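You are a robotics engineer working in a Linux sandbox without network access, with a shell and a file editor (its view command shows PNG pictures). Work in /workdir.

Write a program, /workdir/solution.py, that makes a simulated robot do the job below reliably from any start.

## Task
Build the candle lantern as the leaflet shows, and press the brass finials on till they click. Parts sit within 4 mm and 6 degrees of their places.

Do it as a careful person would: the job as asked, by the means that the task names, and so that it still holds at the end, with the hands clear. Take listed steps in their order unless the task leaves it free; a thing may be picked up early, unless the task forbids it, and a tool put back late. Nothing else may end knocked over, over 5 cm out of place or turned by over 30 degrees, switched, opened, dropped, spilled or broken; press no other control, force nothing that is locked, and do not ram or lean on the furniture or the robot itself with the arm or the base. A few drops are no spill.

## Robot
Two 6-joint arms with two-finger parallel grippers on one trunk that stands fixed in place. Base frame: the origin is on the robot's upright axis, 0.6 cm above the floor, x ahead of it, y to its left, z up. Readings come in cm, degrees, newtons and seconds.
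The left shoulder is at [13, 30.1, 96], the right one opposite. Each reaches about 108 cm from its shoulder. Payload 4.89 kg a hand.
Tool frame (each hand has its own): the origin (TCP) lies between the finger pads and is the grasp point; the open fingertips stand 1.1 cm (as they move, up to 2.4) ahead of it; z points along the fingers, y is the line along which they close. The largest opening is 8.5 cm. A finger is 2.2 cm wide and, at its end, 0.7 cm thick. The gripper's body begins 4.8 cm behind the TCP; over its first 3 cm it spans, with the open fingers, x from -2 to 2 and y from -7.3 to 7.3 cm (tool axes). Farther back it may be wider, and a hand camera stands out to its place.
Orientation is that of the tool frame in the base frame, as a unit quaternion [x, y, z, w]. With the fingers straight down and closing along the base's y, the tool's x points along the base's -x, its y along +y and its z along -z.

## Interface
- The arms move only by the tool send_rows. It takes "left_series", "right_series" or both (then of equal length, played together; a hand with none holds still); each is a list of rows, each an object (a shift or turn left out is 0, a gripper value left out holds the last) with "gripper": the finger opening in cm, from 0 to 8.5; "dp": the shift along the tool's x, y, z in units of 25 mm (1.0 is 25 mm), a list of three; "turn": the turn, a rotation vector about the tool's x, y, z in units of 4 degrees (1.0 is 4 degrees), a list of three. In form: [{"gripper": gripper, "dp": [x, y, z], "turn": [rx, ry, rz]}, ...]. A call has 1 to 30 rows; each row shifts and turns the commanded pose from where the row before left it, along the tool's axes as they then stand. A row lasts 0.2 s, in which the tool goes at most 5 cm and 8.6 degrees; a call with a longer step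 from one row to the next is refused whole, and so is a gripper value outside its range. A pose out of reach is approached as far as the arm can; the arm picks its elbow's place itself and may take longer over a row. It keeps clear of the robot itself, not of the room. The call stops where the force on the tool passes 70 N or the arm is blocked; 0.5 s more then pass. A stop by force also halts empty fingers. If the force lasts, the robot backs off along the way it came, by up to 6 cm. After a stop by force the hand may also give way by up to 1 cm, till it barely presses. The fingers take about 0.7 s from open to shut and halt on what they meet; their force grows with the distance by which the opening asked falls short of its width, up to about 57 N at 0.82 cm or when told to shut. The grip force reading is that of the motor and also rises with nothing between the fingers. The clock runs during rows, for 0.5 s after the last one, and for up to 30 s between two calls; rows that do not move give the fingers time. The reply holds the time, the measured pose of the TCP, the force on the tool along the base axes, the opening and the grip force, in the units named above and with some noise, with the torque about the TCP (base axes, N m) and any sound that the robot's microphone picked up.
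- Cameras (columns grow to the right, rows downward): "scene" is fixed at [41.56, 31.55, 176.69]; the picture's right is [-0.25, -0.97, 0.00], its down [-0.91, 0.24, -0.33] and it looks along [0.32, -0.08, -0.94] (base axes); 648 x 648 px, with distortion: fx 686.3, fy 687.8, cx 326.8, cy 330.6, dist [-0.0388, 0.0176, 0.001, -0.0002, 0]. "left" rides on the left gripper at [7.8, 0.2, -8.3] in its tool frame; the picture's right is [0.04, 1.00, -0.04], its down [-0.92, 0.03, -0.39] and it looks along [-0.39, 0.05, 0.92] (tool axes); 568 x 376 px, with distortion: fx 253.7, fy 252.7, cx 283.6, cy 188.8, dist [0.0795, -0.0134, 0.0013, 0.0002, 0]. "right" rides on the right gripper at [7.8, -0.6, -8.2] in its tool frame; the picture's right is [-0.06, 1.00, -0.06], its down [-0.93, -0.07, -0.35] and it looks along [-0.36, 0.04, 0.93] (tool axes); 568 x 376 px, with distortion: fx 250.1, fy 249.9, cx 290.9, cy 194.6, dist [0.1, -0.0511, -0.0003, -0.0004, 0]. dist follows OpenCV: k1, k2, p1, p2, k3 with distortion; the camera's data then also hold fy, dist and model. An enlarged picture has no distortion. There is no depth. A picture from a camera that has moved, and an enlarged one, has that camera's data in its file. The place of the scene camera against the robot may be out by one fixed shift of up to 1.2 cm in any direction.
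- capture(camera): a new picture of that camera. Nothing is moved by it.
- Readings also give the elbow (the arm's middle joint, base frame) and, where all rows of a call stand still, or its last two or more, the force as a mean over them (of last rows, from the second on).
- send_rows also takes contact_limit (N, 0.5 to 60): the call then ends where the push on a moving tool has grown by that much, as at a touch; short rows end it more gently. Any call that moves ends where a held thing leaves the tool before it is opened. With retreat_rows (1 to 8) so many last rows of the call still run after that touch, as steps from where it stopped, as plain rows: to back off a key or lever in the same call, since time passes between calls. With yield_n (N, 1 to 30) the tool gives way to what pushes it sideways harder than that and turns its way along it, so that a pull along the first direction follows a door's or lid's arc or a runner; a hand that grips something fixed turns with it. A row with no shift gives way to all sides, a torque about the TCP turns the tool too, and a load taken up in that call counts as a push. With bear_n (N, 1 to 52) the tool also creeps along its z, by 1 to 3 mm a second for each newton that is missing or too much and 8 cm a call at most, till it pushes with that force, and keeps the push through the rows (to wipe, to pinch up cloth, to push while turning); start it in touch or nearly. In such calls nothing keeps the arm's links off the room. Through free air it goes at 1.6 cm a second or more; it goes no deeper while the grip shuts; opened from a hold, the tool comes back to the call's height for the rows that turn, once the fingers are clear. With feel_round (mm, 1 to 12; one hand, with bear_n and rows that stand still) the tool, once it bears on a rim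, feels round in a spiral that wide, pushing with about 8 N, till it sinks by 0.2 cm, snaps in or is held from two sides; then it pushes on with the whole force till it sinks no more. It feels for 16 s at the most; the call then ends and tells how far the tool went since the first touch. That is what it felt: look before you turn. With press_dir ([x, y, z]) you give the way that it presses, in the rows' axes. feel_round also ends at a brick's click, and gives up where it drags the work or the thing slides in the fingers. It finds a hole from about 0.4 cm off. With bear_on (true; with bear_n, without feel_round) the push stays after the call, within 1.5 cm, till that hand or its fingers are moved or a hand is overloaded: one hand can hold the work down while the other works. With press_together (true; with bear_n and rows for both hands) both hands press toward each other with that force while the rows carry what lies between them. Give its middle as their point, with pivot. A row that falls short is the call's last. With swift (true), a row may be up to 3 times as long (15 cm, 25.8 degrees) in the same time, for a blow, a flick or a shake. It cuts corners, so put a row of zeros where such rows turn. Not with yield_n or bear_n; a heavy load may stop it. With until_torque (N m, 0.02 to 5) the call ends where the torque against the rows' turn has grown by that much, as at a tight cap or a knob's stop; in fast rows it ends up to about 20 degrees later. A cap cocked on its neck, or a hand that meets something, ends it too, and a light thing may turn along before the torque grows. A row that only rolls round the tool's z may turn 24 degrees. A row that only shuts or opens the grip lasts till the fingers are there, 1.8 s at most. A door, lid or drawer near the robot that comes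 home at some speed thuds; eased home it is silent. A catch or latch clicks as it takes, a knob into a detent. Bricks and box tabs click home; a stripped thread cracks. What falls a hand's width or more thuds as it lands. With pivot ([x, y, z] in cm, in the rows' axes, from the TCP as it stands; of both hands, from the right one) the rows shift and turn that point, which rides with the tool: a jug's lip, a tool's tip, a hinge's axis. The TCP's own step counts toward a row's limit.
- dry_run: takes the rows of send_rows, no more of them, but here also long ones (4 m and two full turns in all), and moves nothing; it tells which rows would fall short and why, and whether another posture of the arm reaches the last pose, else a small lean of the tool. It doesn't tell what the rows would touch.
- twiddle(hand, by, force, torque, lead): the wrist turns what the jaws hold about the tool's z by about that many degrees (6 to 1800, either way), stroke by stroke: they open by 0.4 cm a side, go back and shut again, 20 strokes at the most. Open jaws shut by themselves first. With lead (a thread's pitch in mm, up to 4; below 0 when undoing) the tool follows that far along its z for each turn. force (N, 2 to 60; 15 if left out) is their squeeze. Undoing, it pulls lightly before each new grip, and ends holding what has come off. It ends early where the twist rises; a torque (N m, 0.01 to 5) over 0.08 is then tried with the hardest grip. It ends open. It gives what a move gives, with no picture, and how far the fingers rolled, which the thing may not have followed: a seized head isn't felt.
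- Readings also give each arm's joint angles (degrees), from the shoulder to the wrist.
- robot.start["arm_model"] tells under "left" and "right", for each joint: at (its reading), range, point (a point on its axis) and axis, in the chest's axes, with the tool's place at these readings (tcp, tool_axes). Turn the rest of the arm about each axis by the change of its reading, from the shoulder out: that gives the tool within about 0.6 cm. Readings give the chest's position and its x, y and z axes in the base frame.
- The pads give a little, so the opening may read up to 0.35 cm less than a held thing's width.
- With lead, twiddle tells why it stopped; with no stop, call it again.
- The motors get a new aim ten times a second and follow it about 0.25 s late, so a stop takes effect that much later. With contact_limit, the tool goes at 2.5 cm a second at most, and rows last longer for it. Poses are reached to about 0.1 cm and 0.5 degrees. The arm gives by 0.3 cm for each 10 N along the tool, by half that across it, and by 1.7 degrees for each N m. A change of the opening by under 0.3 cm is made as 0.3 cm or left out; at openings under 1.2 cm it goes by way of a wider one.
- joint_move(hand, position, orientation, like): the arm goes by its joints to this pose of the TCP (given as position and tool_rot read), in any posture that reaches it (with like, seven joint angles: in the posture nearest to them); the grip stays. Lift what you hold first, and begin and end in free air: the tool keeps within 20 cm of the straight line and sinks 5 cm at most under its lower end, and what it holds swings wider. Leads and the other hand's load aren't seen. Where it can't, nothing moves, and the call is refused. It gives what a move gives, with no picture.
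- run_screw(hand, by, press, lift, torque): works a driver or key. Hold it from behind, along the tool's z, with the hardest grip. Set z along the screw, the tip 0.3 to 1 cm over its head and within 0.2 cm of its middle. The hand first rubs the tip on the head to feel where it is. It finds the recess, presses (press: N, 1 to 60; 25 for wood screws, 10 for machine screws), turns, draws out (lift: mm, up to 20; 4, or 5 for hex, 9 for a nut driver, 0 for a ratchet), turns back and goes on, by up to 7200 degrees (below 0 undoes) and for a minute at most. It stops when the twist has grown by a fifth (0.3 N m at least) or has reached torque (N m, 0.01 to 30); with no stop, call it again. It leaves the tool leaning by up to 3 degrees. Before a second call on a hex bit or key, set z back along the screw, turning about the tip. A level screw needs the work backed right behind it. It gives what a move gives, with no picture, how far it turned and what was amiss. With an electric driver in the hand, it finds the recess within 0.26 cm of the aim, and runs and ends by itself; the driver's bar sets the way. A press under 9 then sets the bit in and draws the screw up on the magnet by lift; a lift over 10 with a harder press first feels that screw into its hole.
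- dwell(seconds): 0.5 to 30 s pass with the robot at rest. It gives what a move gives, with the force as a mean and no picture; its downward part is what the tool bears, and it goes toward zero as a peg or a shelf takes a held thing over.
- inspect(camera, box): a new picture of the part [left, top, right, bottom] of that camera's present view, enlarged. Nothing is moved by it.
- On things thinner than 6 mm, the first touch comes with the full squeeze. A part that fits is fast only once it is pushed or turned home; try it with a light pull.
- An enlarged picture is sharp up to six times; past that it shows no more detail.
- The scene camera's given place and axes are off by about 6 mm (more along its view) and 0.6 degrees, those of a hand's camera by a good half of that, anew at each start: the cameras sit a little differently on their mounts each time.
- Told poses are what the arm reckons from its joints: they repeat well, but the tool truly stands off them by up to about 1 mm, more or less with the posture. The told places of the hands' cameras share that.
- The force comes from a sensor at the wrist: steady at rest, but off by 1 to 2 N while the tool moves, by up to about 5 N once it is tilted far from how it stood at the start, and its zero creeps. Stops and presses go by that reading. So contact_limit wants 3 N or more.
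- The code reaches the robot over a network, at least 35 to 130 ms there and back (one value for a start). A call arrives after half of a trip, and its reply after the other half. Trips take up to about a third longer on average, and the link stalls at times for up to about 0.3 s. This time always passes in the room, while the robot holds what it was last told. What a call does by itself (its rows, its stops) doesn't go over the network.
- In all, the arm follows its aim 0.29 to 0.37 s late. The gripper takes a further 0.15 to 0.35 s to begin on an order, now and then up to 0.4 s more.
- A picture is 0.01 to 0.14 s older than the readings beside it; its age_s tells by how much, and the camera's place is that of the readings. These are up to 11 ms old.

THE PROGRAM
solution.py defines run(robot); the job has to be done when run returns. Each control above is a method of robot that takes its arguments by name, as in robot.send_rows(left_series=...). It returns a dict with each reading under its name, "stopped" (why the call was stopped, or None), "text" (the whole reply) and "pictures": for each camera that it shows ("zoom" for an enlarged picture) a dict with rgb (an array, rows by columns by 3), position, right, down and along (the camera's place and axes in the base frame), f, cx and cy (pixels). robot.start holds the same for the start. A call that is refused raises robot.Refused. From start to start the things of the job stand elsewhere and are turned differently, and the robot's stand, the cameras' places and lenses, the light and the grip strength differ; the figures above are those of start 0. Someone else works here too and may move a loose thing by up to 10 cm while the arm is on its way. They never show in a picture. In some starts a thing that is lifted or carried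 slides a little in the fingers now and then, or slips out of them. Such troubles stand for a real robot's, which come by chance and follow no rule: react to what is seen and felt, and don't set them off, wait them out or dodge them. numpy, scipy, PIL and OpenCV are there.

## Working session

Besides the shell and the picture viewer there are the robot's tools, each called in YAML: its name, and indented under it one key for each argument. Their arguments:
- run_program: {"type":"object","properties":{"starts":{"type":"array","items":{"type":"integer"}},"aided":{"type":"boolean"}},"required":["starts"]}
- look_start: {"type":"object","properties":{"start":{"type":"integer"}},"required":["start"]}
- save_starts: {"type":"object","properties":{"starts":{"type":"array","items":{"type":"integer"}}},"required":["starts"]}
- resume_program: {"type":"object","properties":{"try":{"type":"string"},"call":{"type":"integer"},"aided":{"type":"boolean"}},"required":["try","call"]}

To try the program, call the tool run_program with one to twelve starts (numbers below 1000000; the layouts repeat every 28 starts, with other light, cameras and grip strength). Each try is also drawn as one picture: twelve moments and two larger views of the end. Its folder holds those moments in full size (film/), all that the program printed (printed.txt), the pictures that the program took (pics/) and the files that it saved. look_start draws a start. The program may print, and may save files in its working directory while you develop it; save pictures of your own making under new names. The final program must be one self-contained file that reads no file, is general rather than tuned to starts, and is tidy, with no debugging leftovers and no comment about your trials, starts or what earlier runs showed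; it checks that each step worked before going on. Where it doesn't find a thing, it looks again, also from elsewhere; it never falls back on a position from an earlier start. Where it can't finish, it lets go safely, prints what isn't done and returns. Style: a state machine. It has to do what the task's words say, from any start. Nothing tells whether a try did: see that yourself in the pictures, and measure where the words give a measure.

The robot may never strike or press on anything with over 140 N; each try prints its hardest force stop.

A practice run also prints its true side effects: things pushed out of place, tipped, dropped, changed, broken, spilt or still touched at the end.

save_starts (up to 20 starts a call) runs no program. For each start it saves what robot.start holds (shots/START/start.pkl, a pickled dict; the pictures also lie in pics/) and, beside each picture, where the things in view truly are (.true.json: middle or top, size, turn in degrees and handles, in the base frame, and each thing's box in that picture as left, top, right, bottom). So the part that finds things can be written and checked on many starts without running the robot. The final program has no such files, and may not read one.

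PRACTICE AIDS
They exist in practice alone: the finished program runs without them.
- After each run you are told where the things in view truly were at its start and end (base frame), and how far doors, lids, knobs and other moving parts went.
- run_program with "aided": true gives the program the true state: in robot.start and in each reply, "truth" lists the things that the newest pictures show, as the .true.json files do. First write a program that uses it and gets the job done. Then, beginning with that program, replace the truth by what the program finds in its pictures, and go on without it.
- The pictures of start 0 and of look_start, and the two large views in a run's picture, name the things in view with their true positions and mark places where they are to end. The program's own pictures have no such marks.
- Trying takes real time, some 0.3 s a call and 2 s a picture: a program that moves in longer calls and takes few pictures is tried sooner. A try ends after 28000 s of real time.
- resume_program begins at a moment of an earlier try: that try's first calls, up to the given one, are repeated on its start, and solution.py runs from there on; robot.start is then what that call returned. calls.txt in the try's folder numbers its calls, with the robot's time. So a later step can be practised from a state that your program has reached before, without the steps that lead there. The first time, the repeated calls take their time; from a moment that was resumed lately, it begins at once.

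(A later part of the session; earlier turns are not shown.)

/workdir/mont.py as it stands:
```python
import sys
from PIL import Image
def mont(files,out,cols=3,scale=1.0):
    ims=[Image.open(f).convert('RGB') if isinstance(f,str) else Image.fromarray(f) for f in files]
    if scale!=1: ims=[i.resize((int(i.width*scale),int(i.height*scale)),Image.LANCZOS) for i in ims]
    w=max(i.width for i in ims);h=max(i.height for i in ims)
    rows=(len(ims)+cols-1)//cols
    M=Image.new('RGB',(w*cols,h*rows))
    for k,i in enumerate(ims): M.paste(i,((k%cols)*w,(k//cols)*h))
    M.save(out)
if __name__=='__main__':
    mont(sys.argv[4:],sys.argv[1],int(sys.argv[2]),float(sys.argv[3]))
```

```bash
cd /workdir && cat src/70_plan.py
```

```text
# ---------------------------------------------------------------- the leaflet's steps, and how parts can be held

# A part's place in the base's frame; how far above it the part enters; how far above it the fingers let go.
Step = collections.namedtuple("Step", "kind seat lead short")
Grip = collections.namedtuple("Grip", "T width back cost")


def leaflet_steps(kit, tiers):
    """The steps in the leaflet's order; within each, the far places come first."""
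    corners = [np.array([a, b, 0]) * kit.pitch for a, b in QUADRANTS]
    steps = [Step("post", pose(corner), kit.tenon_length, 0) for corner in corners]
    steps.append(Step("candle", pose(), kit.ring_height, 0))
    for (tier, colour), yaw in itertools.product(enumerate(tiers), (90, 0, 180, 270)):
        seat = pose(R=rot(EZ, yaw)) @ pose((0, -kit.pitch, (2 * tier + 1) * kit.slat_rise))
        steps.append(Step(colour, seat, kit.post_height - 2 * tier * kit.slat_rise, 0 if tier else 0.9))
    steps.append(Step("top", pose(kit.post_height * EZ, rot(EZ, 90)), kit.peg_length, 0))
    return steps + [Step("finial", pose(corner + (kit.post_height + kit.top_thick) * EZ),
                         kit.peg_length - kit.top_thick, 0.3) for corner in corners]


def symmetries(kind):
    """The turns that leave a part as it is."""
    if kind in SLATS:
        return np.array([pose()] + [pose(R=rot(axis, 180)) for axis in (EX, EY, EZ)])
    return np.array([pose(R=rot(EZ, yaw)) for yaw in range(0, 360, dict(base=360, top=180, post=90).get(kind, 15))])


def grip_at(solid, T, width, cost=0.0):
    """The grip with the tool at T in the part's frame; back is how far the tool must draw back to be clear."""
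    return Grip(T, width, fingertip(width) - apply(inv(T), solid.vertices)[:, 2].min() + 0.9, cost)


def standoff(T, grip, share=1.0):
    return T @ pose(-share * grip.back * EZ)


@functools.cache
def grips(kit, kind):
    """The ways to hold a part. The fingers lean about the line along which they close."""
    found = []

    def add(point, lean, depth, width, cost, aside=0.0, frame=np.eye(3)):
        R = frame @ rot(EY, lean) @ tool_down()
        found.append(grip_at(kit.solids[kind], pose(point + R @ (aside, 0, depth - fingertip(width)), R), width, cost))

    def skimming(lean, lowest, edge=PAD_HALF):
        """The depth at which the pads' lowest corner lies so far under the point."""
        return (lowest - edge * abs(math.sin(math.radians(lean)))) / math.cos(math.radians(lean))

    if kind == "base":
        for lean, yaw in itertools.product((0, -8, 8, -16, 16, 24), range(0, 360, 15)):
            add(kit.ring_height * EZ, lean, skimming(lean, 0.6), 2 * kit.ring_out, 0.3 * abs(lean), frame=rot(EZ, yaw))
    elif kind == "post":
        for lean, depth in itertools.product(range(-130, 131, 10), (1.3, 0.85, 0.3)):
            add((kit.post_height - 1.8) * EZ, lean, depth, 2 * kit.post_half, 0.15 * abs(lean) + 10 * (1.3 - depth))
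        for lean, depth in itertools.product((-120, -105, -90, -75, -60, 60, 75, 90, 105, 120), (0.85, 0.5)):
            add(2.5 * EZ, lean, depth, 2 * kit.post_half, 30 - 10 * depth)
    elif kind == "candle":
        for lean, below in itertools.product(range(-130, 131, 10), (2.0, 5.0)):
            if below < 3 or abs(lean) > 55:
                add((kit.candle_height - below) * EZ, lean, 1.0, 2 * kit.candle_radius, 0.15 * abs(lean) + below)
    elif kind == "top":
        for lean, roll in itertools.product(range(-40, 41, 10), range(-30, 31, 10)):
            add(kit.handle_height * EZ, lean, 1.0, 2 * kit.handle_radius, 0.15 * abs(lean) + 0.6 * abs(roll),
                frame=rot(EX, roll))
    elif kind == "finial":
        for lean, (depth, aside) in itertools.product(range(-150, 151, 10), ((0.8, 0), (0.6, 0), (0.55, 0.45))):
            add((kit.finial_height - kit.head) * EZ, lean, depth, 2 * kit.head,
                0.1 * abs(lean) + 20 * (0.8 - depth) + 10 * aside, aside * np.sign(lean * (abs(lean) - 90)))
        for skew, (depth, aside) in itertools.product(range(-54, 55, 18), ((0.8, 0), (0.54, 0.45), (0.54, -0.45))):
            across, rim = rot(EY, skew) @ EZ, -np.sign(skew) * kit.stem * EX
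            crown = (kit.finial_height - kit.head) * EZ + kit.head * across
            add((crown + rim) / 2, 0, depth, (crown - rim) @ across, 30 + 0.5 * abs(skew) + 20 * abs(aside), aside,
                rot(EY, skew) @ rot(EX, 90))
    else:
        for lean, x, depth in itertools.product(range(-45, 46, 9), range(-2, 3), (1.3, 0.85, 0.5)):
            add(np.array([x, 0, kit.waist]), lean, depth, 2 * kit.slat_thick,
                0.15 * abs(lean) + 1.5 * abs(x) + 20 * (1.3 - depth))
        for lean, x in itertools.product((-18, 0, 18), (-1, 1)):
            add(np.array([x * (kit.slat_half - 0.5), 0, kit.slat_rise]), lean, 0.55, 2 * kit.slat_thick, 26)
        for lean, (x, half) in itertools.product(range(-60, 61, 15), ((0, kit.waist), (kit.slat_half - 0.8, kit.slat_rise))):
            corner = np.sign(lean) * 0.5 * PAD_HALF
            add(np.array([x, 0, 0]), lean, skimming(lean, kit.slat_thick - 0.1, abs(corner)), 2 * half,
                0.3 * abs(lean), aside=corner, frame=rot(EX, -90))
    return found


# ---------------------------------------------------------------- planning the moves

# A pose of a part; the straight way that it needs above that; the loose part that lies there, if any.
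Spot = collections.namedtuple("Spot", "T lead cost part", defaults=(0.0, None))
Hold = collections.namedtuple("Hold", "arm spot grip T opening")

# The ways to set a part down for a new grip: its turn, the range of its headings, the cost.
UPENDED, ON_SIDE = rot(EY, 90), rot(EX, 90)
SLAT_STANDS = ((np.eye(3), 180, 0), (UPENDED, 180, 25), (ON_SIDE, 180, 5))
STANDS = dict(base=(), top=((np.eye(3), 180, 0),), post=((np.eye(3), 90, 25), (ON_SIDE, 360, 10)),
              candle=((np.eye(3), 1, 0), (UPENDED, 360, 25)), finial=((np.eye(3), 1, 0), (UPENDED, 360, 10)),
              teal=SLAT_STANDS, red=SLAT_STANDS)


def spot_of(cell, part):
    """Where a loose part lies. A round one is taken as rolled so that its y is level."""
    R, points = part.T[:3, :3], apply(part.T, probes(part.solid))
    if part.kind in ROUND:
        R = rot(EZ, heading(R[:, 2])) @ rot(EY, angle_between(R[:, 2], EZ))
    leads = [2.4 if part.kind == "post" else 1.7]
    leads += [rise + 0.9 for rise in np.arange(0, 14, 0.6) if clearance(points + rise * EZ, 0.0, cell.built, 0.3) < 0.3]
    return Spot(pose(part.T[:3, 3], R), max(leads), 0.0, part)


def lies_on_base(cell, part):
    return abs(apply(inv(cell.base.T) @ part.T, part.solid.vertices)[:, :2]).max(1).min() < cell.kit.base_half - 0.5


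def seat_of(base, step):
    return Spot(shifted(base @ step.seat, step.short * EZ), step.lead - step.short + 0.6)


def bare_places(cell, kind):
    """A few places on the mat with room for such a part, as far from all else as can be."""
    corners = cell.ground[-1].solid.vertices[:, :2]
    low, high = corners.min(0), corners.max(0)
    grid = np.array([(x, y, 0.9) for x in np.arange(low[0], high[0]) for y in np.arange(low[1], high[1])])
    points = apply(cell.mat, grid)
    room = np.min([t.solid.distance(apply(inv(t.T), points), 12) for t in cell.things()]
                  + [field.distance(points) for field in cell.fields]
                  + [np.minimum(grid[:, :2] - low, high - grid[:, :2]).min(1) + 0.5], axis=0)
    needed = dict(top=8.5, post=6.5, finial=2.5).get(kind, 4.8)
    for _ in range(6):
        best = np.argmax(np.where(room < needed, -np.inf, room.clip(0, needed + 2) - 0.1 * grid[:, 0]))
        if room[best] < needed:
            return
        room[np.linalg.norm(points - points[best], axis=1) < 9] = 0
        yield np.r_[points[best, :2], cell.table]


def resting(solid, R, place):
    """The pose in which a solid, turned by R, has its middle over a place and its lowest point level with it."""
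    return pose(place - np.r_[(R @ solid.centre)[:2], (solid.vertices @ R[2]).min()], R)


def resting_spots(cell, kind):
    """Poses in which a part can be set down on the bare mat."""
    return [Spot(resting(cell.kit.solids[kind], rot(EZ, yaw) @ turn, place), 1.5, cost)
            for place in bare_places(cell, kind) for turn, headings, cost in STANDS[kind]
            for yaw in range(0, headings, 30)]


class Planner:
    """Finds the cheapest way to bring a part to a goal, setting it down for a new grip where need be.

    costs holds, for each spot, arm, grip and symmetry, what it costs to hold the part there like that.
    At first it only tells of reach; clearance is looked into for the entries that a best way uses.
    """

    REGRIP, UNTESTED, MOST_MOVES = 60.0, 5.0, 4

    def __init__(self, cell, kind, starts, goals, held=None, whim=0.0):
        """Starts are spots; or there are none, and held is the arm and the grip that hold the part now."""
        self.cell, self.kind, self.held = cell, kind, held
        self.arms = list(cell.arms.values())
        self.grips = grips(cell.kit, kind) + ([held[1]] if held else [])
        self.spots = starts + goals + resting_spots(cell, kind)
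        self.starts, self.goals = np.arange(len(starts)), len(starts) + np.arange(len(goals))
        self.openings = {}
        self.tools = (np.array([s.T for s in self.spots])[:, None, None] @ symmetries(kind)
                      @ np.array([g.T for g in self.grips])[:, None])
        spot, grip, turn = np.nonzero((self.tools[..., 2, 2] < 0.05) & (abs(self.tools[..., 2, 1]) < 0.6))
        tools = np.array([self.tools[spot, grip, turn]] * 3)
        tools[1, :, 2, 3] += np.array([s.lead for s in self.spots])[spot]
        tools[2, :, :3, 3] -= np.array([g.back for g in self.grips])[grip, None] * tools[0, :, :3, 2]
        shared = (np.array([g.cost for g in self.grips])[grip] + np.array([s.cost for s in self.spots])[spot]) / 2
        shared += self.UNTESTED + 12 * (1 + tools[0, :, 2, 2]) + 10 * abs(tools[0, :, 2, 1])
        shared += 20 * (0.5 - tools[0, :, 2, :3] @ unit(cell.mounts["left"][:3, 3] - 4 * EZ)).clip(0)  # a low camera
        self.costs = np.full((len(self.spots), len(self.arms)) + self.tools.shape[1:3], np.inf)
        for k, arm in enumerate(self.arms):
            self.costs[spot, k, grip, turn] = shared + arm.kin.strain(tools).max(0) + whim * cell.random.random(len(spot))

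    def best_way(self):
        """The entries of costs along the cheapest way, from the first pick to the last release; or None."""
        costs = self.costs.min(3).reshape(len(self.spots), -1)
        lying, holding = np.full(len(costs), np.inf), np.full(costs.shape[1], np.inf)
        lying[self.starts] = 0
        if self.held:
            holding[(self.arms.index(self.held[0]) + 1) * len(self.grips) - 1] = 0
        layers = []
        for move in range(self.MOST_MOVES):
            picks = lying[:, None] + costs
            releases = (picks.min(0) if move or not self.held else holding) + costs
            lying = releases.min(1) + self.REGRIP
            layers.append((picks.argmin(0), releases.argmin(1), lying[self.goals]))
            lying[:self.goals[-1] + 1] = np.inf
        totals = np.array([layer[2] for layer in layers])
        if totals.min() == np.inf:
            return None
        last, goal = np.unravel_index(totals.argmin(), totals.shape)
        way, spot = [], self.goals[goal]
        for picked_at, held_by, _ in layers[last::-1]:
            arm, grip = divmod(held_by[spot], len(self.grips))
            way = [(s, arm, grip, self.costs[s, arm, grip].argmin()) for s in (picked_at[held_by[spot]], spot)] + way
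            spot = way[0][0]
        self.total = totals.min()  #DEV
        return way[1:] if self.held else way

    def tightness(self, entry):
        """What the lack of room costs for an entry. Notes the best opening for it."""
        cell, (arm, spot, grip, T, _) = self.cell, self.hold(entry)
        things = cell.things(but=spot.part)
        corners = apply(T, fingers(round(grip.width, 1)).vertices)
        if clearance(corners, 0.0, cell.ground) < 0.03 or cell.arm_room(arm, T, things, 0.3) < 0.2:
            return np.inf
        room = -np.inf
        for spare in (0.9, 0.55, 0.35):
            if room < min(spare, 0.5):
                free = min(cell.hand_room(T, grip.width + 2 * spare, things, 0.6), spare + 0.05)
                if free > room + 0.03:
                    room, self.openings[entry] = free, grip.width + 2 * spare
        for share in (0.5, 1.0):
            room = cell.hand_room(standoff(T, grip, share), self.openings[entry], things, room)
        if room < 0.03 or cell.arm_room(arm, standoff(T, grip), things, 0.3) < 0.2:
            return np.inf
        part, others = Thing(cell.kit.solids[self.kind], spot.T), [t for t in cell.loose if t is not spot.part]
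        for height in np.arange(spot.lead, 0, -1.2):
            above = shifted(T, height * EZ)
            if (cell.arm_room(arm, above, things, 0.3) < 0.2 or cell.hand_room(above, grip.width, things, 0.1) < 0.03
                    or clearance(apply(part.T, probes(part.solid)) + height * EZ, 0.0, others, 0) < -0.18):
                return np.inf
        return 60 * max(0.5 - room, 0)

    def hold(self, entry):
        spot, arm, grip, turn = entry
        return Hold(self.arms[arm], self.spots[spot], self.grips[grip], self.tools[spot, grip, turn],
                    self.openings.get(entry))

    def reachable(self, entry):
        """Whether the hand can get to an entry from above, both empty and with the part."""
        arm, spot, grip, T, opening = self.hold(entry)
        part = Thing(self.cell.kit.solids[self.kind], spot.T, self.kind)
        things = self.cell.things(but=spot.part)
        aloft = arm.kin.nearest(shifted(T, (self.cell.table + 32 - T[2, 3]) * EZ))
        return (self.cell.route(arm, standoff(T, grip), aloft, opening, things + [part]) is not None
                and (not spot.lead or self.cell.route(arm, shifted(T, spot.lead * EZ), aloft, grip.width, things,
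                                                      part.at(inv(T) @ spot.T)) is not None))

    def first_move(self):
        """The holds for the pick (unless the part is held) and the release of the first move; or None."""
        tested, reached = set(), set()
        while (way := self.best_way()) is not None:
            order = [way[0], way[-1]] + way
            entry = next((e for e in order if e not in tested), None)
            if entry is not None:
                tested.add(entry)
                self.costs[entry] += self.tightness(entry) - self.UNTESTED
                continue
            entry = next((e for e in order if e not in reached), None)
            if entry is None:
                self.way, self.tested = way, tested  #DEV
                return [self.hold(e) for e in way[:1 if self.held else 2]]
            reached.add(entry)
            if not self.reachable(entry):
                self.costs[entry] = np.inf
        self.tested = tested  #DEV
        return None


def lantern_at(kit, base, steps):
    return [Thing(kit.solids[step.kind], base @ step.seat, step.kind) for step in steps]


def base_place(cell, steps):
    """A pose near the base's own at which all slats are within reach, and the loose parts in the way there."""
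    kind = steps[5].kind
    entries = np.array([shifted(s.seat, (s.lead + 1) * EZ) for s in steps if s.kind == kind])
    easy = np.array([g.T for g in grips(cell.kit, kind) if g.T[2, 2] < -0.94 and g.cost < 6])
    tools = (entries[:, None, None] @ symmetries(kind)[[0, 3]] @ easy[:, None]).reshape(len(entries), -1, 4, 4)
    start, points, options = cell.base.T, probes(cell.base.solid), []
    for shift, toward, yaw in itertools.product((0, 1.5, 3, 4.2), range(90, 271, 30), (0, -8, 8, -16, 16, -24, 24)):
        T = start @ pose(rot(EZ, toward) @ EX * shift, rot(EZ, yaw))
        strain = np.min([arm.kin.strain(T @ tools).min(1) for arm in cell.arms.values()], axis=0).max()
        if strain < np.inf:
            if not shift and not yaw:
                return start, []
            swept = np.vstack([apply(P, points) for P in line(start, T, 1.5, 8)])
            in_way = [part for part in cell.loose if clearance(swept, 0.0, [part]) < 0.4]
            options.append((3 * strain + 1.5 * shift + 0.6 * abs(yaw) + 40 * len(in_way), T, in_way))
    return min(options, key=lambda option: option[0])[1:] if options else (start, [])


def hemmed_in(cell, base, steps):
    """The loose parts that could no longer be picked once the lantern has grown on a base at this pose."""
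    ahead = copy.copy(cell)
    for part in cell.loose:
        if np.linalg.norm((part.middle - base[:3, 3])[:2]) < 21:
            turn = [step.kind for step in steps].index(part.kind)
            ahead.built = [cell.base.at(base)] + lantern_at(cell.kit, base, steps[:turn])
            ahead.loose = [other for other in cell.loose if other.kind in [step.kind for step in steps[turn:]]]
            goals = [seat_of(base, step) for step in steps if step.kind == part.kind]
            if Planner(ahead, part.kind, [spot_of(ahead, part)], goals).first_move() is None:
                yield part


def move_aside(cell, part, whim=0.0, held=None):
    """The first move that takes a part to a free place well away from the lantern and from where it is."""
    goals = [spot for spot in resting_spots(cell, part.kind)
             if gap(spot.T, cell.base.T)[0] > 16 and (held or gap(spot.T, part.T)[0] > 4)]
    starts = [] if held else [spot_of(cell, part)]
    return Planner(cell, part.kind, starts, goals, held, whim).first_move() if goals else None
```

```bash
cd /workdir && cat dev.py | head -90; cat tmp/lg.sh; bash tmp/lg.sh 12 36 56 | cut -c1-220
```

```text
import glob,pickle,sys,time,json,os
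for _f in sorted(glob.glob('/workdir/src/*.py')): exec(compile(open(_f).read(),_f,'exec'))
from PIL import Image
from rect import hcat,vcat,loadpic
from mont import mont
np.set_printoptions(precision=3,suppress=True,linewidth=170)
def draw(view,things,scenery=(),k=1.5,text=''):
    im=cv2.resize(view.rgb,None,fx=k,fy=k,interpolation=cv2.INTER_CUBIC)
    for t in traces_of([(x,view) for x in things],list(scenery),0.2):
        s=t.match(np.zeros(len(t.points)),0.05)[1]
        for p,q in zip((view.project(t.points)+.5)*k-.5,s): cv2.circle(im,tuple(np.rint(p*16).astype(int)),14,(0,255,0) if q>.25 else (255,0,255),-1,cv2.LINE_AA,4)
    cv2.putText(im,text,(5,20),0,0.6,(255,255,0),2)
    return im
def show(T): return np.r_[T[:3,3],rotvec(T[:3,:3])].round(2)
from scipy.spatial import cKDTree
class Dims:
    "dev: free part sizes"
    def __init__(s,things,kind,names,scale):
        s.things,s.kind,s.names,s.scale=things,kind,names,scale;s.used=np.zeros(len(names));s.build()
    def solid(s):
        k=Kit.__new__(Kit);k.scale=s.scale
        for n,v in Kit.SIZES.items(): setattr(k,n,v*s.scale)
        return k.slat(s.kind) if s.kind in('teal','red') else getattr(k,s.kind)()
    def build(s):
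        so=s.solid()
        for t in s.things:t.solid=so
        s.alt=[]
        for n in s.names:
            Kit.SIZES[n]+=1e-5;s.alt.append(cKDTree(s.solid().edges[:,:3]));Kit.SIZES[n]-=1e-5
    def slope(s,tr):
        J=np.zeros((len(tr.points),len(s.names)))
        if any(tr.thing is t for t in s.things):
            x=apply(inv(tr.thing.T),tr.points);pl=tr.pull@tr.thing.T[:3,:3]
            for k,a in enumerate(s.alt):
                d,i=a.query(x);J[:,k]=np.where(d<1e-3,((a.data[i]-x)*pl).sum(1)/1e-5*0.2,0)
        return J
    def move(s,step):
        s.used+=step
        for n,d in zip(s.names,step):Kit.SIZES[n]+=d*0.2
        s.build()
    def __str__(s): return ', '.join(f'{n}={Kit.SIZES[n]:.3f}' for n in s.names)
def shotview(s,cam='scene'):
    p=dict(pickle.load(open(f'shots/{s}/start.pkl','rb'))['pictures'][cam])
    K=np.array([[p['f'],0,p['cx']],[0,p['fy'],p['cy']],[0,0,1]]);K2=K.copy();K2[1,1]=p['f']
    p['rgb']=cv2.undistort(p['rgb'],K,np.array(p['dist']),None,K2);return View(p,cam,np.eye(4))
class FakeRobot:
    class Refused(Exception): pass
    def __init__(s,start): s.start=start
SURV=[0,1,2,3,4,5,6,7,8,37,10,11,12,13,14,15,16,17,57]
def survey_log(s):
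    "-> cell (calibrated), {tag:[views]}"
    f=sorted(glob.glob(f'/workdir/runs/00[89]_start{s}/log.pkl')+glob.glob(f'/workdir/runs/010_start{s}/log.pkl'))[0]
    L=pickle.load(open(f,'rb'));cell=Cell(FakeRobot(L['start']));cell.kit=Kit(L['scale']);cell.corrections=L['corrections']
    set_base(cell,Thing(cell.kit.solids['base'],L['base'],'base'));V={}
    for tag,cam,png,f,c,told,st in L['views']:
        v=View(dict(rgb=cv2.imdecode(png,1),f=f,cx=c[0],cy=c[1],position=told[:3,3],right=told[:3,0],down=told[:3,1],along=told[:3,2]),cam,cell.corrections[cam])
        for n,a in cell.arms.items():
            a.at,a.joints,a.width=st[n];a.aim=a.at.copy();v.screens+=cell.body(a)[:1 if n==cam else None]
        V.setdefault(tag,[]).append(v)
    for v in [V['cal'][1],V['onlook'][0],V['onlook'][-1]]: learn_tint(cell,v)
    for vs in V.values():
        for v in vs: v.mat_tint=cell.mat_tints[v.camera]
    return cell,V
LC=np.array([(190,190,170),(120,60,20),(0,160,170),(220,0,0),(80,30,90),(130,170,255),(255,255,255),(255,190,0),(0,255,0),(0,0,0)],np.uint8)
def labels(v):
    im=LC[np.argmax(list(v.colours.values()),0)];im[v.screened]//=2;return im
def truth(s): return json.load(open(f'/workdir/shots/{s}/pics/000_scene.true.json'))['things']
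def found_cell(s):
    L=pickle.load(open(f'/workdir/tmp/cell{s}.pkl','rb'));cell=Cell(FakeRobot(L['start']));cell.kit=Kit(L['scale'])
    set_base(cell,Thing(cell.kit.solids['base'],L['base'],'base'))
    found,LT,tiers,F,m=pickle.load(open(f'/workdir/tmp/found{s}.pkl','rb'))
    th=[Thing(cell.kit.solids[k],T,k,rest=Rest(*r)) for k,T,r in found]
    cell.fixtures=[t for t in th if t.kind=='rack']+[Thing(Solid([(block((-21,21),(0,29.7),(-.2,0)),"")],spacing=.8),LT,'leaflet')]
    cell.loose=[t for t in th if t.kind!='rack']
    for d in F:
        f=Field.__new__(Field);f.__dict__=d;cell.fields.append(f)
    cell.ground=[slab(cell,*DESK,(-40,-MAT_THICKNESS)),slab(cell,*m,(-2,0))]
    return cell,tiers
class Run:
    def __init__(s,name):
        s.dir=sorted(glob.glob(f'/workdir/runs/{name}' if isinstance(name,str) else f'/workdir/runs/*_start{name}'))[-1]
        s.L=pickle.load(open(s.dir+'/log.pkl','rb'));s.V={v[0]:v for v in s.L['views']};s.kit=Kit(s.L['scale'])
    def cell(s,n):
        L=s.L;cell=Cell(FakeRobot(L['start']));cell.kit=s.kit;cell.mat=L['mat'];cell.corrections=dict(L['corrections']);cell.mat_tints=L['tints']
        cell.ground=[Thing(Solid([(g,'')],spacing=20),cell.mat) for g in L['ground']]
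        for d in L['fields']:
            f=Field.__new__(Field);f.__dict__=d;cell.fields.append(f)
        v=s.V[max(k for k in s.V if k<=n)]
        sol=dict(s.kit.solids,leaflet=Solid([(block((-21,21),(0,29.7),(-.2,0)),"")],spacing=.8))
        cell.fixtures,cell.built,cell.loose=[[Thing(sol[k],T.copy(),k,rest=r and Rest(*r)) for k,T,r in g] for g in v[9]]
# usage: lg.sh start [from to] [grep -v pattern]
d=$(ls -d /workdir/runs/*_start$1 | tail -1)
awk -v a=${2:-0} -v b=${3:-99999} '$1>=a && $1<=b' $d/log.txt | grep -Ev "${4:-cpu}" | sed 's/, /,/g; s/\.0\([],]\)/\1/g; s/contact_limit/cl/; s/  */ /g' | cut -c1-220
37 51 freer top 0.83 0.84 [-0,-0,0,-0.02,0.04,0]
37 51 freer candle 0.88 0.88 [-0,0,-0.04,0.1,0.04,1.51]
37 51 freer post 0.86 0.86 [0.01,-0.02,-0.07,-0.02,-0.01,-0.08]
37 51 freer post 0.87 0.86 [0.01,-0.01,-0.02,-0.02,-0.03,-0.04]
37 51 freer post 0.84 0.84 [-0.01,0.01,-0.04,0.02,0.03,90.07]
37 51 freer post 0.77 0.77 [0,-0,0.04,-0.1,-0.07,-0.02]
37 51 freer teal 0.87 0.87 [0.01,0.05,-0.14,0.69,0.71,0.15]
37 51 freer red 0.81 0.81 [-0.01,-0,0.06,-0.07,-0.24,-0]
37 51 freer teal 0.84 0.84 [-0.01,0,-0.1,0.06,-0.28,0.05]
37 51 freer red 0.81 0.81 [-0.06,-0.05,0.21,0.38,0.53,0.11]
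37 51 freer teal 0.87 0.87 [0.01,-0.01,-0.1,-0,0.27,0.01]
37 51 freer red 0.86 0.86 [0.02,0.01,0.1,0.09,-0.54,0.04]
37 51 freer teal 0.83 0.83 [0.02,0.01,0.09,-0.28,-0.64,0.14]
37 51 freer finial 0.82 0.83 [-0.07,-0.64,0.1,-18.61,0.3,-11.36]
37 51 freer finial 0.84 0.85 [0.05,-0.22,0.05,0.28,0.81,-1.54]
37 51 freer top 0.84 0.83 [0,-0,-0,0,-0.01,-0]
37 51 freer candle 0.88 0.88 [0,-0.01,-0.02,-0.04,-0.01,-9.93]
37 51 freer post 0.87 0.87 [-0,0,0,0.02,0.03,0]
37 51 freer post 0.87 0.87 [-0,0.01,0.02,0.12,0,0.39]
37 51 freer post 0.83 0.83 [0,-0,-0.01,-0,-0.04,0.08]
37 51 freer teal 0.88 0.88 [0.01,0.03,-0.11,-0.04,-0.12,-0.05]
37 51 freer red 0.86 0.86 [-0,-0,-0.01,-0.09,0.06,-0.01]
37 51 freer teal 0.86 0.85 [-0.01,0,-0.05,0.01,-0.05,0.02]
37 51 freer red 0.85 0.86 [0.02,0.02,-0.09,-0,0.05,-0.01]
37 51 freer teal 0.87 0.87 [0.01,-0,-0.05,-0.01,0.08,0.02]
37 51 freer red 0.87 0.87 [-0,-0,-0,-0,-0.01,-0.01]
37 51 freer teal 0.87 0.87 [-0,-0,-0,0.03,0.06,-0.02]
37 51 freer finial 0.85 0.85 [-0,0.02,-0,0.22,0.19,-4.99]
37 51 freer finial 0.84 0.82 [0.12,-0.64,1.64,-36.14,-126.75,-78.22]
37 51 stock 0 [('top',[-10.7,-15.1,4.3],(0.84,1728,0.75)),('candle',[0.8,12.3,3.6],(0.89,526,0.53)),('post',[3.9,22.4,6.3],(0.87,902,0.68)),('post',[-2.2,22.4,6.4],(0.87,907,0.64)),('post',[-2.2,28,6.4],(0.85,604,0.61)),
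38 51 wick scene 0.11999999731779099
38 51 move left post post [9.89,1.1] [10,1.8] [-10,53,55,117,88,-12] [6,56,49,115,90,0] [-0.19,0,7.83,0,170,0]
39 95 > left 16 [91.31,42.42,93.27] w 3.36 F [0.1,-0.4,-0.5] 
40 95 refit post 0.25 [0.96,129] [0,0.03,-0.02,0.14,0.07,-0.24]
40 95 colour 0.91 0.58
41 96 > left 2 [91.32,42.32,93.26] w 3.36 F [-0.2,0.2,-0.1] 
42 100 > left 14 {'cl': 6.0} [92.35,42.27,87.57] w 3.36 F [-0.5,-0.2,-0.1] 
43 102 > left 1 [92.34,42.28,87.56] w 2.24 F [-0.3,-0.3,-0.3] 
44 104 > left 5 [92.31,42.25,90.01] w 2.24 F [-0.3,0.1,-0.9] 
45 108 > left 20 [91.12,19.22,91.82] w 2.24 F [-0.2,-0.2,-0.8] 
47 108 lantern 0.92 0.94 pads [0.62,83] [0.85,101] [0.02,-0.03,0.05,0] [-0.06,-0.1,0.08,0.11]
47 108 refit post 0.25 [0.86,147] [0.9,209] [-0,0.03,-0.15,-0.31,0.2,-0.32]
48 110 > left 3 [91.01,19.07,90.09] w 2.24 F [-0.3,-0.5,-0.8] 
49 112 > left 7 {'cl': 6.0} [91.03,19.07,89.41] w 2.24 F [-0.6,-0.4,0.4] {'stopped': "stopped in row 5 (left hand): TOUCH; the commanded pose now lies on the row's line,as far along 
50 113 > left 7 {'cl': 15.0} [91,19.06,89.38] w 2.24 F [0,-0.6,-0.3] {'stopped': "stopped in row 5 (left hand): TOUCH; the commanded pose now lies on the row's line,as far along 
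50 113 put [-0,0.03,1.49] [1.49,0.23]
51 114 > left 2 [91,19.04,90.05] w 2.24 F [-0.1,-0.3,-0.4] 
51 114 SETBACK the post did not go in
55 116 > left 5 [91.01,19.05,92.1] w 2.24 F [-0.4,0,-0.8] 
```

```bash
cd /workdir && bash tmp/lg.sh 12 52 160 'cpu|freer' | cut -c1-170
```

```text
55 116 > left 5 [91.01,19.05,92.1] w 2.24 F [-0.4,0,-0.8] 
57 116 lantern 0.95 0.95 pads [0.6,71] [0.88,104] [0.04,-0.01,0.08,0] [0,-0,-0.02,-0.12]
57 116 refit post 0.25 [0.86,141] [0.88,206] [0.02,0.02,-0,0.01,-0.12,-0.13]
58 118 > left 3 [90.99,19.04,90.1] w 2.24 F [-0.5,0.1,-0.6] 
59 119 > left 7 {'cl': 6.0} [91.01,19.06,89.39] w 2.24 F [-0.3,-0.6,0] {'stopped': "stopped in row 5 (left hand): TOUCH; the commanded pose now lies on the row's line,as 
60 121 > left 7 {'cl': 15.0} [91.03,19.07,87.91] w 2.24 F [-0.2,-0.3,0.9] 
60 121 put [0.01,0.02,0.01] [0.03,0.27]
61 122 > left 1 [91.01,19.07,87.85] w 4.13 F [-0.3,-0.3,0.6] 
62 125 > left 7 [89.98,19.13,93.54] w 4.13 F [-0.5,0.1,-0.6] 
64 125 lantern 0.93 0.95 pads [0.96,200] [0.91,168] [0.05,-0.02,0.02,0] [-0.04,-0.01,-0,0.08]
64 125 refit post 0.25 [0.88,143] [0.88,275] [-0.01,0.01,0.01,-0.17,0.14,-0.07]
64 125 move left post post [10.15,1.8] [10,1.8] [-6,52,56,119,88,-11] [13,60,42,111,91,7] [-0.19,0,7.83,0,170,0]
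65 128 > left 13 [90.72,36.87,93.12] w 4.13 F [-0.2,-0.2,-0.5] 
66 128 refit post 0.25 [0.94,140] [-0.1,0.03,0.06,0.07,0.31,-0.57]
66 128 colour 0.89 0.67
67 130 > left 2 [90.74,36.66,93.24] w 4.13 F [-0.1,-0.5,-0.5] 
68 133 > left 14 {'cl': 6.0} [91.77,36.54,87.57] w 4.13 F [-0.1,-0.2,-0.5] 
69 135 > left 1 [91.77,36.54,87.59] w 2.24 F [0.1,-0.1,-0.4] 
70 136 > left 5 [91.76,36.56,89.94] w 2.24 F [-0.4,-0.9,-0.8] 
71 141 > left 21 [90.03,9.25,92.11] w 2.24 F [-0.1,-0.2,-0.5] 
73 141 lantern 0.91 0.93 pads [0.63,83] [0.77,114] [0.04,-0,0.07,-0] [0.01,0.02,0.02,0.08]
73 141 refit post 0.25 [0.88,146] [0.93,213] [-0.04,-0.03,0.03,0.55,0.51,-0.07]
74 143 > left 3 [90.01,9.46,90.03] w 2.24 F [-0.3,-0.6,-0.8] 
75 145 > left 7 {'cl': 6.0} [90,9.46,87.79] w 2.24 F [-0.6,0.5,-0.6] 
75 145 put [-0.02,0.02,0.01] [0.03,0.32]
76 146 > left 1 [90,9.46,87.79] w 4.03 F [-0.5,0.4,-0.3] 
77 148 > left 7 [88.92,9.65,93.46] w 4.03 F [-0.4,-0.5,-0.4] 
79 148 lantern 0.89 0.89 pads [0.97,200] [0.91,162] [0.05,-0.01,0.07,-0] [0.01,-0,-0.01,0.02]
79 148 refit post 0.25 [0.89,130] [0.88,259] [-0.01,0,-0.03,-0.13,0.14,0.27]
79 148 move left post post [0.07,1.1] [0,1.8] [-6,48,60,109,90,-16] [13,50,57,107,90,8] [0,0,7.85,0,180,0]
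80 153 > left 15 [85.8,37.27,93.31] w 3.33 F [-0.1,-0.1,0.2] 
81 153 refit post 0.25 [0.96,146] [-0.06,0.02,0.03,0.08,0.14,0.24]
81 153 colour 0.91 0.69
82 154 > left 2 [85.9,37.28,93.38] w 3.33 F [-0.3,-0.5,0] 
83 157 > left 14 {'cl': 6.0} [85.91,37.23,87.52] w 3.33 F [-0.3,-0.3,0.5] 
84 159 > left 1 [85.91,37.23,87.53] w 2.24 F [-0.4,-0.3,0.5] 
85 160 > left 5 [85.89,37.23,89.94] w 2.24 F [-0.2,-0.5,-0.3] 
86 165 > left 18 [80.51,10.36,91.9] w 2.24 F [-0.1,-0.3,-0.1] 
88 165 lantern 0.9 0.93 pads [0.66,64] [0.77,104] [0.09,-0.01,0.05,0] [-0.01,0.05,-0.01,-0.04]
88 165 refit post 0.25 [0.93,147] [0.95,223] [-0.06,-0.03,-0.02,-0.13,0.38,0.23]
89 166 > left 3 [80.61,10.35,89.99] w 2.24 F [-0.2,-0.2,0] 
90 168 > left 7 {'cl': 6.0} [80.59,10.37,89.24] w 2.24 F [-0.4,-0.2,0.9] {'stopped': "stopped in row 5 (left hand): TOUCH; the commanded pose now lies on the row's line,a
91 170 > left 7 {'cl': 15.0} [80.55,10.4,89.2] w 2.24 F [-0.8,-0.1,0.7] {'stopped': "stopped in row 5 (left hand): TOUCH; the commanded pose now lies on the row's line,as
91 170 put [-0.01,-0,1.46] [1.46,0.08]
92 171 > left 2 [80.56,10.38,89.94] w 2.24 F [-0.2,-0.1,-0.2] 
92 171 SETBACK the post did not go in
96 173 > left 5 [80.7,10.4,91.95] w 2.24 F [-0.3,-0.2,-0.1] 
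98 173 lantern 0.91 0.93 pads [0.64,61] [0.76,105] [0.05,-0.02,0.03,0] [-0.06,-0.01,0.02,-0.26]
98 173 refit post 0.25 [0.93,140] [0.95,222] [0.03,-0.05,0,-0.04,0.03,-0.18]
99 174 > left 3 [80.55,10.36,89.99] w 2.24 F [-0.3,-0.2,0.3] 
100 176 > left 7 {'cl': 6.0} [80.54,10.34,87.71] w 2.24 F [0,-0.3,0.8] 
100 176 put [-0.01,-0.06,-0.02] [0.06,0.23]
101 178 > left 1 [80.54,10.34,87.71] w 4.03 F [-0.4,-0.2,0.2] 
102 180 > left 7 [80.53,10.33,93.48] w 4.03 F [-0.4,-0.7,-0.5] 
104 180 lantern 0.89 0.9 pads [0.97,200] [0.74,171] [0.06,-0.01,0.03,0] [0.01,-0.03,0,0.23]
104 180 refit post 0.25 [0.92,146] [0.94,275] [-0.01,-0,-0.01,-0.13,0.16,-0.37]
104 180 move left post post [0.18,1.8] [0,1.8] [-10,49,59,108,90,-17] [6,46,64,110,90,1] [0,0,7.85,0,180,0]
105 184 > left 16 [86.58,42.76,93.29] w 4.03 F [-0.1,-0.3,-0.1] 
106 184 refit post 0.25 [0.98,136] [-0.03,-0.08,0.02,-0.21,0.1,0.64]
106 184 colour 0.93 0.63
107 186 > left 2 [86.41,42.78,93.34] w 4.03 F [-0.5,0.1,0] 
108 189 > left 14 {'cl': 6.0} [86.39,42.75,87.53] w 4.03 F [-0.3,-0.8,0.1] 
109 190 > left 1 [86.39,42.76,87.54] w 2.24 F [-0.6,-0.4,0.5] 
110 192 > left 5 [86.39,42.75,89.88] w 2.24 F [-0.2,-0.7,0.1] 
111 196 > left 17 [81.44,19.96,91.91] w 2.24 F [-0.3,-0.3,-0.4] 
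113 196 lantern 0.94 0.92 pads [0.64,69] [0.84,120] [0.08,0.02,0.08,0.01] [0.01,0.03,0.02,-0.02]
113 196 refit post 0.25 [0.93,146] [0.96,212] [-0.03,-0.02,0.01,0.2,0.29,-0.17]
114 198 > left 3 [81.46,20.05,89.97] w 2.24 F [-0.7,-0.7,0.1] 
115 200 > left 7 {'cl': 6.0} [81.42,20.02,87.75] w 2.24 F [-0.2,-0.4,1] 
115 200 put [-0.01,0,0.02] [0.03,0.21]
116 201 > left 1 [81.43,20.02,87.75] w 4.03 F [-0.5,-0.2,0.1] 
117 204 > left 7 [81.43,20.04,93.53] w 4.03 F [-0.6,-0.4,-0.4] 
119 204 lantern 0.91 0.91 pads [0.95,200] [0.93,177] [0.04,0.02,0.07,0.01] [0.02,-0.03,0.01,-0.03]
119 204 refit post 0.25 [0.95,146] [0.94,272] [-0.01,-0.02,0,-0.11,0.08,-0.06]
119 204 move left candle candle [0.34,1.1] [0,1.8] [1,55,52,107,90,6] [10,56,48,104,90,4] [0,0,6.38,0,180,0]
120 208 > left 13 [87.98,26.91,88.04] w 5.73 F [-0.4,0,0] 
121 208 refit candle 0.25 [0.91,128] [-0.07,0.08,0.06,0.05,0.06,0]
121 208 colour 0.86 0.54
122 209 > left 2 [87.88,26.89,88.02] w 5.73 F [-0.3,0.1,0.1] 
123 211 > left 10 {'cl': 6.0} [87.75,26.85,84.15] w 5.73 F [-0.4,0,0.2] 
124 213 > left 1 [87.75,26.84,84.18] w 4.64 F [-0.2,0.1,0.4] 
125 214 > left 4 [87.79,26.83,85.88] w 4.64 F [-0.3,-0.3,-1.1] 
126 219 > left 18 [85.82,14.56,89.76] w 4.64 F [-0.4,-0.4,-0.9] 
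128 219 lantern 0.93 0.92 pads [0.76,151] [0.84,141] [0.05,-0,0.07,0.02] [-0.01,-0.01,-0.01,0]
128 219 refit candle 0.25 [0.94,123] [0.87,70] [-0.01,-0.03,-0.04,0.03,-0,-0]
129 220 > left 3 [85.78,14.75,87.76] w 4.64 F [-0.4,-0.4,-0.9] 
130 222 > left 5 {'cl': 6.0} [85.8,14.73,86.43] w 4.64 F [0,-0.3,1.5] 
130 222 put [0.02,0.03,0.05] [0.06,0.2]
131 223 > left 1 [85.82,14.75,86.33] w 6.43 F [-0.3,-0.3,0.8] 
132 225 > left 5 [85.8,14.73,90.3] w 6.43 F [-0.1,-0.1,0.2] 
134 225 lantern 0.9 0.9 pads [0.81,204] [0.77,171] [0.06,0.01,0.06,0.01] [-0.01,0.01,0.01,0.02]
134 225 refit candle 0.25 [0.84,105] [0.75,71] [-0.02,0.06,0.07,0.07,0.38,0]
134 225 refit candle 0.5 [0.84,105] [0.75,71] [-0.01,0.06,0.07,0.08,0.36,-0]
134 225 refit candle 1.2 [0.84,105] [0.75,71] [-0.01,0.06,0.07,0.06,0.35,-0]
134 225 move left teal teal [9.21,1.1] [9,1.1] [-13,40,83,120,81,71] [7,65,32,97,81,91] [0.24,0,2.89,-0,-171,-0]
135 233 > left 24 [77.03,41.84,85.75] w 1.63 F [-0.3,0.2,-0.2] 
136 233 refit teal 0.25 [0.98,104] [0.01,-0.06,0.02,-0.05,-0.01,0.02]
136 233 colour 0.92 0.82
137 234 > left 2 [77.03,41.72,85.66] w 1.63 F [-0.6,0.4,0.2] 
138 236 > left 8 {'cl': 6.0} [77.05,41.22,82.59] w 1.63 F [-0.4,0.1,0.2] 
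139 238 > left 1 [77.05,41.22,82.59] w 0.58 F [-0.6,0.1,0.1] 
140 239 > left 4 [77.01,41.23,84.3] w 0.58 F [-1.1,0,-0.1] 
141 244 > left 19 [90.8,14.4,96.05] w 0.58 F [-0.3,0.1,-0.1] 
143 244 lantern 0.88 0.91 pads [0.75,100] [0.75,121] [-0.01,0.06,0.12,0.01] [0.09,-0.01,0.03,-0]
143 244 refit teal 0.25 [0.95,102] [0.86,177] [-0.05,-0.14,0.14,0.07,-0.25,-0.4]
144 245 > left 3 [90.71,14.44,93.97] w 0.58 F [-0.8,0.5,0] 
145 250 > left 20 {'cl': 6.0} [90.7,14.48,85.68] w 0.58 F [-0.4,0.2,0] 
145 250 put [-0.03,0.01,-0.01] [0.03,0.45]
146 251 > left 1 [90.7,14.48,85.68] w 1.66 F [-0.5,0.1,-0.1] 
147 253 > left 5 [90.75,14.99,88.71] w 1.66 F [-0.2,0.3,-0.3] 
149 253 lantern 0.89 0.91 pads [0.93,122] [0.75,126] [0.02,0.01,0.13,0] [-0.04,0.01,-0.05,0.02]
149 253 refit teal 0.25 [0.93,97] [0.96,55] [-0.05,0.03,0.04,-0.25,-0.03,-0.23]
149 253 move left teal teal [0.4,1.8] [0,1.1] [-10,44,77,120,90,75] [13,59,43,102,90,8] [0,0,2.91,0,180,0]
150 259 > left 20 [80.25,40.71,85] w 2.4 F [-0.3,-0.3,0] 
151 259 refit teal 0.25 [0.98,140] [-0.04,0.02,0.02,-0.18,0.03,0.18]
151 259 colour 0.93 0.8
152 260 > left 2 [80.15,40.68,85.11] w 2.4 F [-0.8,-0.2,0.1] 
153 262 > left 7 {'cl': 6.0} [80.14,40.71,82.75] w 2.4 F [-0.7,-0.4,0.4] 
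154 264 > left 1 [80.14,40.71,82.75] w 0.58 F [-0.4,-0.2,0.4] 
155 265 > left 4 [80.13,40.69,84.48] w 0.0 F [-0.4,-0.7,-0.5] 
155 265 SETBACK the part slipped out of the fingers
156 266 > left 16 {'cl': 15.0} [80.12,40.69,84.46] w 0.0 F [-0.5,-0.3,0] {'stopped': 'stopped in row 1 (left hand): the held thing left the tool; the commanded pose is no
157 269 > left 11 [82.97,50.06,108.06] w 8.51 F [-0.3,-0.6,-0.2] 
159 275 > left 28 [83.72,49.79,101.46] w 8.51 F [-0.4,-0.5,-0.3] 
```

```bash
cd /workdir && bash tmp/lg.sh 17 68 106 'cpu|freer' | cut -c1-170; tail -n +91 dev.py
```

```text
69 133 lantern 0.93 0.94 pads [0.95,206] [0.73,174] [-0.07,0.06,-0.03,0.01] [0.06,-0.02,0.02,0.25]
69 133 refit post 0.25 [0.9,175] [0.91,283] [-0,0.02,0.01,0.14,-0.1,-0.13]
69 133 move left post post [0.37,1.8] [0,1.8] [-19,43,69,113,90,-13] [3,38,78,116,90,10] [0,0,8.03,0,180,0]
70 137 > left 15 [81.82,53.86,93.24] w 4.16 F [-0.2,0.7,-0.2] 
71 137 refit post 0.25 [0.96,175] [0.06,0.02,-0.06,-0.16,-0.07,-0.16]
71 137 colour 0.93 0.69
72 138 > left 2 [81.86,53.74,93.33] w 4.16 F [0.1,0.4,-0.2] 
73 142 > left 14 {'cl': 6.0} [81.8,53.75,87.48] w 4.16 F [-0.4,0.9,-0.8] 
74 144 > left 1 [81.81,53.74,87.48] w 2.27 F [-0.2,0.5,-1] 
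75 146 > left 5 [81.81,53.73,89.91] w 2.27 F [0.3,0.9,-1.2] 
76 151 > left 18 [76.7,25.06,91.91] w 2.27 F [-0.2,0.6,-0.8] 
78 151 lantern 0.92 0.91 pads [0.78,75] [0.66,101] [-0.07,0.07,-0.07,0.02] [-0.01,0.01,0.01,-0.08]
78 151 refit post 0.25 [0.91,181] [0.95,221] [-0.03,0.01,0.01,0.02,0.32,-0.49]
79 152 > left 3 [76.81,25.09,89.94] w 2.27 F [-0.1,0.1,-0.6] 
80 154 > left 7 {'cl': 6.0} [76.82,25.07,89.2] w 2.27 F [0,-0.1,0.4] {'stopped': "stopped in row 5 (left hand): TOUCH; the commanded pose now lies on the row's line,as fa
81 155 > left 7 {'cl': 15.0} [76.84,25.04,89.14] w 2.27 F [-0.8,-0.2,-0.3] {'stopped': "stopped in row 5 (left hand): TOUCH; the commanded pose now lies on the row's line
81 155 put [0.04,-0.04,1.47] [1.47,0.17]
82 157 > left 2 [76.72,25.14,89.94] w 2.27 F [0.2,0.8,-0.8] 
82 157 SETBACK the post did not go in
86 159 > left 5 [76.83,25.15,91.87] w 2.27 F [0.1,0.2,-1.5] 
88 159 lantern 0.93 0.92 pads [0.64,75] [0.83,100] [-0.11,0.05,-0.07,0.01] [0,-0.08,0.06,-0.12]
88 159 refit post 0.25 [0.92,181] [0.94,221] [0,-0.04,0,-0.05,0.14,-0.1]
89 160 > left 3 [76.85,25.1,89.93] w 2.27 F [0.5,-0.5,-0.7] 
90 162 > left 7 {'cl': 6.0} [76.86,25.09,89.2] w 2.27 F [-0.9,0,1.4] {'stopped': "stopped in row 5 (left hand): TOUCH; the commanded pose now lies on the row's line,as fa
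91 164 > left 7 {'cl': 15.0} [76.82,25.06,89.12] w 2.27 F [-0.7,-0.5,0] {'stopped': "stopped in row 5 (left hand): TOUCH; the commanded pose now lies on the row's line,as
91 164 put [-0.02,-0,1.47] [1.47,0.22]
92 165 > left 2 [76.82,25.08,89.94] w 2.27 F [0.9,-0.3,-1.3] 
92 165 SETBACK the post did not go in
93 169 > left 10 {'cl': 15.0} [76.9,25.07,99.36] w 2.27 F [-0.5,0,-0.9] 
93 169 move left None None [0.2,1.8] [-12,23,104,128,90,-132] [-0.04,0.01,7.99,-0.36,179.98,0.31]
94 174 > left 19 [65.55,41.17,90.5] w 2.27 F [-0.1,0.7,-0.6] 
96 174 lantern 0.88 0.14 pads [0.65,91] [0.66,112] [-0.02,-0.23,0.2,-0]
96 174 refit post 0.25 [0.89,179] [0.95,266] [0.17,-0.02,-0.22,-0.04,0.39,-0.15]
97 176 > left 3 [65.54,41.58,88.7] w 2.27 F [-0.5,-0.3,-0.2] 
98 177 > left 5 {'cl': 6.0} [65.59,41.57,87.14] w 2.27 F [0,-0.1,-0.5] 
98 177 put [-0.04,0.07,-0.08] [0.11,0.43]
99 179 > left 1 [65.59,41.57,87.14] w 4.16 F [0,0.2,0] 
100 181 > left 7 [65.54,41.57,93.08] w 4.16 F [0.2,-0.2,-1] 
101 188 > left 30 [69.26,61.81,108.81] w 8.48 F [-0.5,0.7,-0.5] 
102 190 > left 8 [70.35,67.3,108.8] w 8.48 F [0,-0.2,-0.6] 
104 193 > left 9 [61.06,54.29,109.27] w 8.48 F [0.7,0.4,-0.6] 
106 194 > left 5 [57.45,42.66,109.25] w 8.48 F [0.7,0.1,-0] 
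        for nm,a in cell.arms.items(): a.at,a.joints,a.width=v[8][nm];a.aim=a.at.copy()
        return cell
    def view(s,n):
        _,cam,png,f,c,told,T,tint,*_=s.V[n];cell=s.cell(n)
        v=View(dict(rgb=cv2.imdecode(png,1),f=f,cx=c[0],cy=c[1],position=told[:3,3],right=told[:3,0],down=told[:3,1],along=told[:3,2]),cam,inv(told)@T,s.L['tints'].get(cam))
        for nm,a in cell.arms.items(): v.screens+=cell.body(a)[:1 if nm==cam else None]
        return v
    def replay(s,n):
        "cell at view n whose look() hands out the logged views from n on"
        cell=s.cell(n);it=iter(sorted(k for k in s.V if k>=n));cell.seen=[]
        def look(cam,*a):
            v=next(v for v in map(s.view,it) if v.camera==cam);cell.seen.append(v);return v
        cell.look=look;return cell
    def pics(s,ns,cols=3,k=1.0,over=True,out='/workdir/tmp/a.png'):
        ims=[]
        for n in ns:
            c=s.cell(n);v=s.view(n);im=draw(v,c.things() if over else [],c.things(),k*(1 if v.camera!='scene' else 376/648),f'{n} {v.camera}')
            ims.append(im)
        grid(ims,cols,out)
def grid(ims,cols,out='/workdir/tmp/a.png'):
    h,w=max(i.shape[0] for i in ims),max(i.shape[1] for i in ims)
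    ims=[np.pad(i,((0,h-i.shape[0]),(0,w-i.shape[1]),(0,0))) for i in ims];ims+=[ims[0]*0]*(-len(ims)%cols)
    Image.fromarray(np.vstack([np.hstack(ims[i:i+cols]) for i in range(0,len(ims),cols)])).save(out)
def events(r,state):
    "(call no of last view, kind) of the refits in a state"
    out={};st=None
    for l in open(r.dir+'/log.txt'):
        w=l.split()
        if len(w)>3 and w[3]=='cpu': st=w[2]
        if len(w)>3 and w[2]=='refit' and st==state: out[int(w[0])]=w[3]
    return out.items()
def surveys(r):
    "(cell, views) of each survey of a run"
    a=None
    for l in open(r.dir+'/log.txt'):
        w=l.split()
        if len(w)>3 and w[2]=='SURVEY': a=int(w[0])
        if len(w)>3 and w[2]=='stock':
            b=int(w[0]);yield b,r.cell(b),[r.view(n) for n in r.V if a<n<=b]
```

```bash
cd /workdir && ls runs/018_start17; sed -n 78,93p runs/018_start17/calls.txt | cut -c1-200; cat > tmp/puts.py <<'E'
import glob,re
for d in sorted(glob.glob('/workdir/runs/01[35678]_*')):
    try: L=open(d+'/log.txt').read().split('\n')
    except: continue
    kind=None;st=None;out=[];n=0
    for l in L:
        w=l.split()
        if len(w)<3: continue
        if w[2]=='move': kind=w[5]
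        if len(w)>3 and w[3]=='cpu': st=w[2];n=0
        if st=='PUT' and 'TOUCH' in l: n+=1
        if w[2]=='put' and kind!='None':
            z=float(w[5].strip('],'))
            if n: out.append(f'{kind}@{w[0]}:{n}:{z}')
    print(d[-12:],*out)
E
python3 tmp/puts.py
```

```text
calls.txt
film
film.png
log.pkl
log.txt
pics
printed.txt
solution.py
78 150.8 s inspect
79 152.4 s send_rows
80 153.9 s send_rows
81 155.4 s send_rows
82 156.6 s send_rows
83 156.6 s inspect
84 156.7 s inspect
85 156.8 s inspect
86 158.7 s send_rows
87 158.8 s inspect
88 158.8 s inspect
89 160.4 s send_rows
90 161.9 s send_rows
91 163.5 s send_rows
92 164.6 s send_rows
93 169.2 s send_rows
s/013_start0 post@61:1:0.0
s/013_start1
/013_start10 post@85:1:0.05 post@131:1:0.01
/013_start16 post@71:1:-0.01 red@194:1:0.09
s/013_start3 post@48:1:0.08 post@64:1:0.03 post@95:1:0.07
s/013_start5
s/015_start3 post@61:1:0.0 post@92:1:0.09 red@246:1:0.08
s/016_start1
/016_start13 post@47:1:0.07 post@63:1:0.04 post@95:1:0.0
/016_start14 post@63:1:0.0 post@78:1:-0.02
/016_start15 post@53:1:-0.0 post@84:1:0.04 candle@132:1:0.08 red@229:1:0.06
s/016_start2
s/016_start6 post@63:1:0.0 candle@109:1:0.35
s/016_start8 post@63:1:0.02
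/018_start12 post@50:2:1.49 post@60:1:0.01 post@91:2:1.46
/018_start17 post@81:2:1.47 post@91:2:1.47 post@149:1:0.08
s/018_start6
```

```bash
cd /workdir && cat > solution.py <<'E'
def run(robot):
    def show(tag, r):
        print(tag, r['time_s'], r['left_position'], r['left_tool_rot'], r.get('left_mean force', r['left_force']), r['left_width'], r['stopped'])
    show('0', robot.start)
    r = robot.send_rows(left_series=[{}]*2, bear_n=10, feel_round=2); show('feel', r); print(r['text'][:1500]); print([k for k in r])
    r = robot.dwell(seconds=0.5); show('dwell', r)
E
```

```text
(no output)
```

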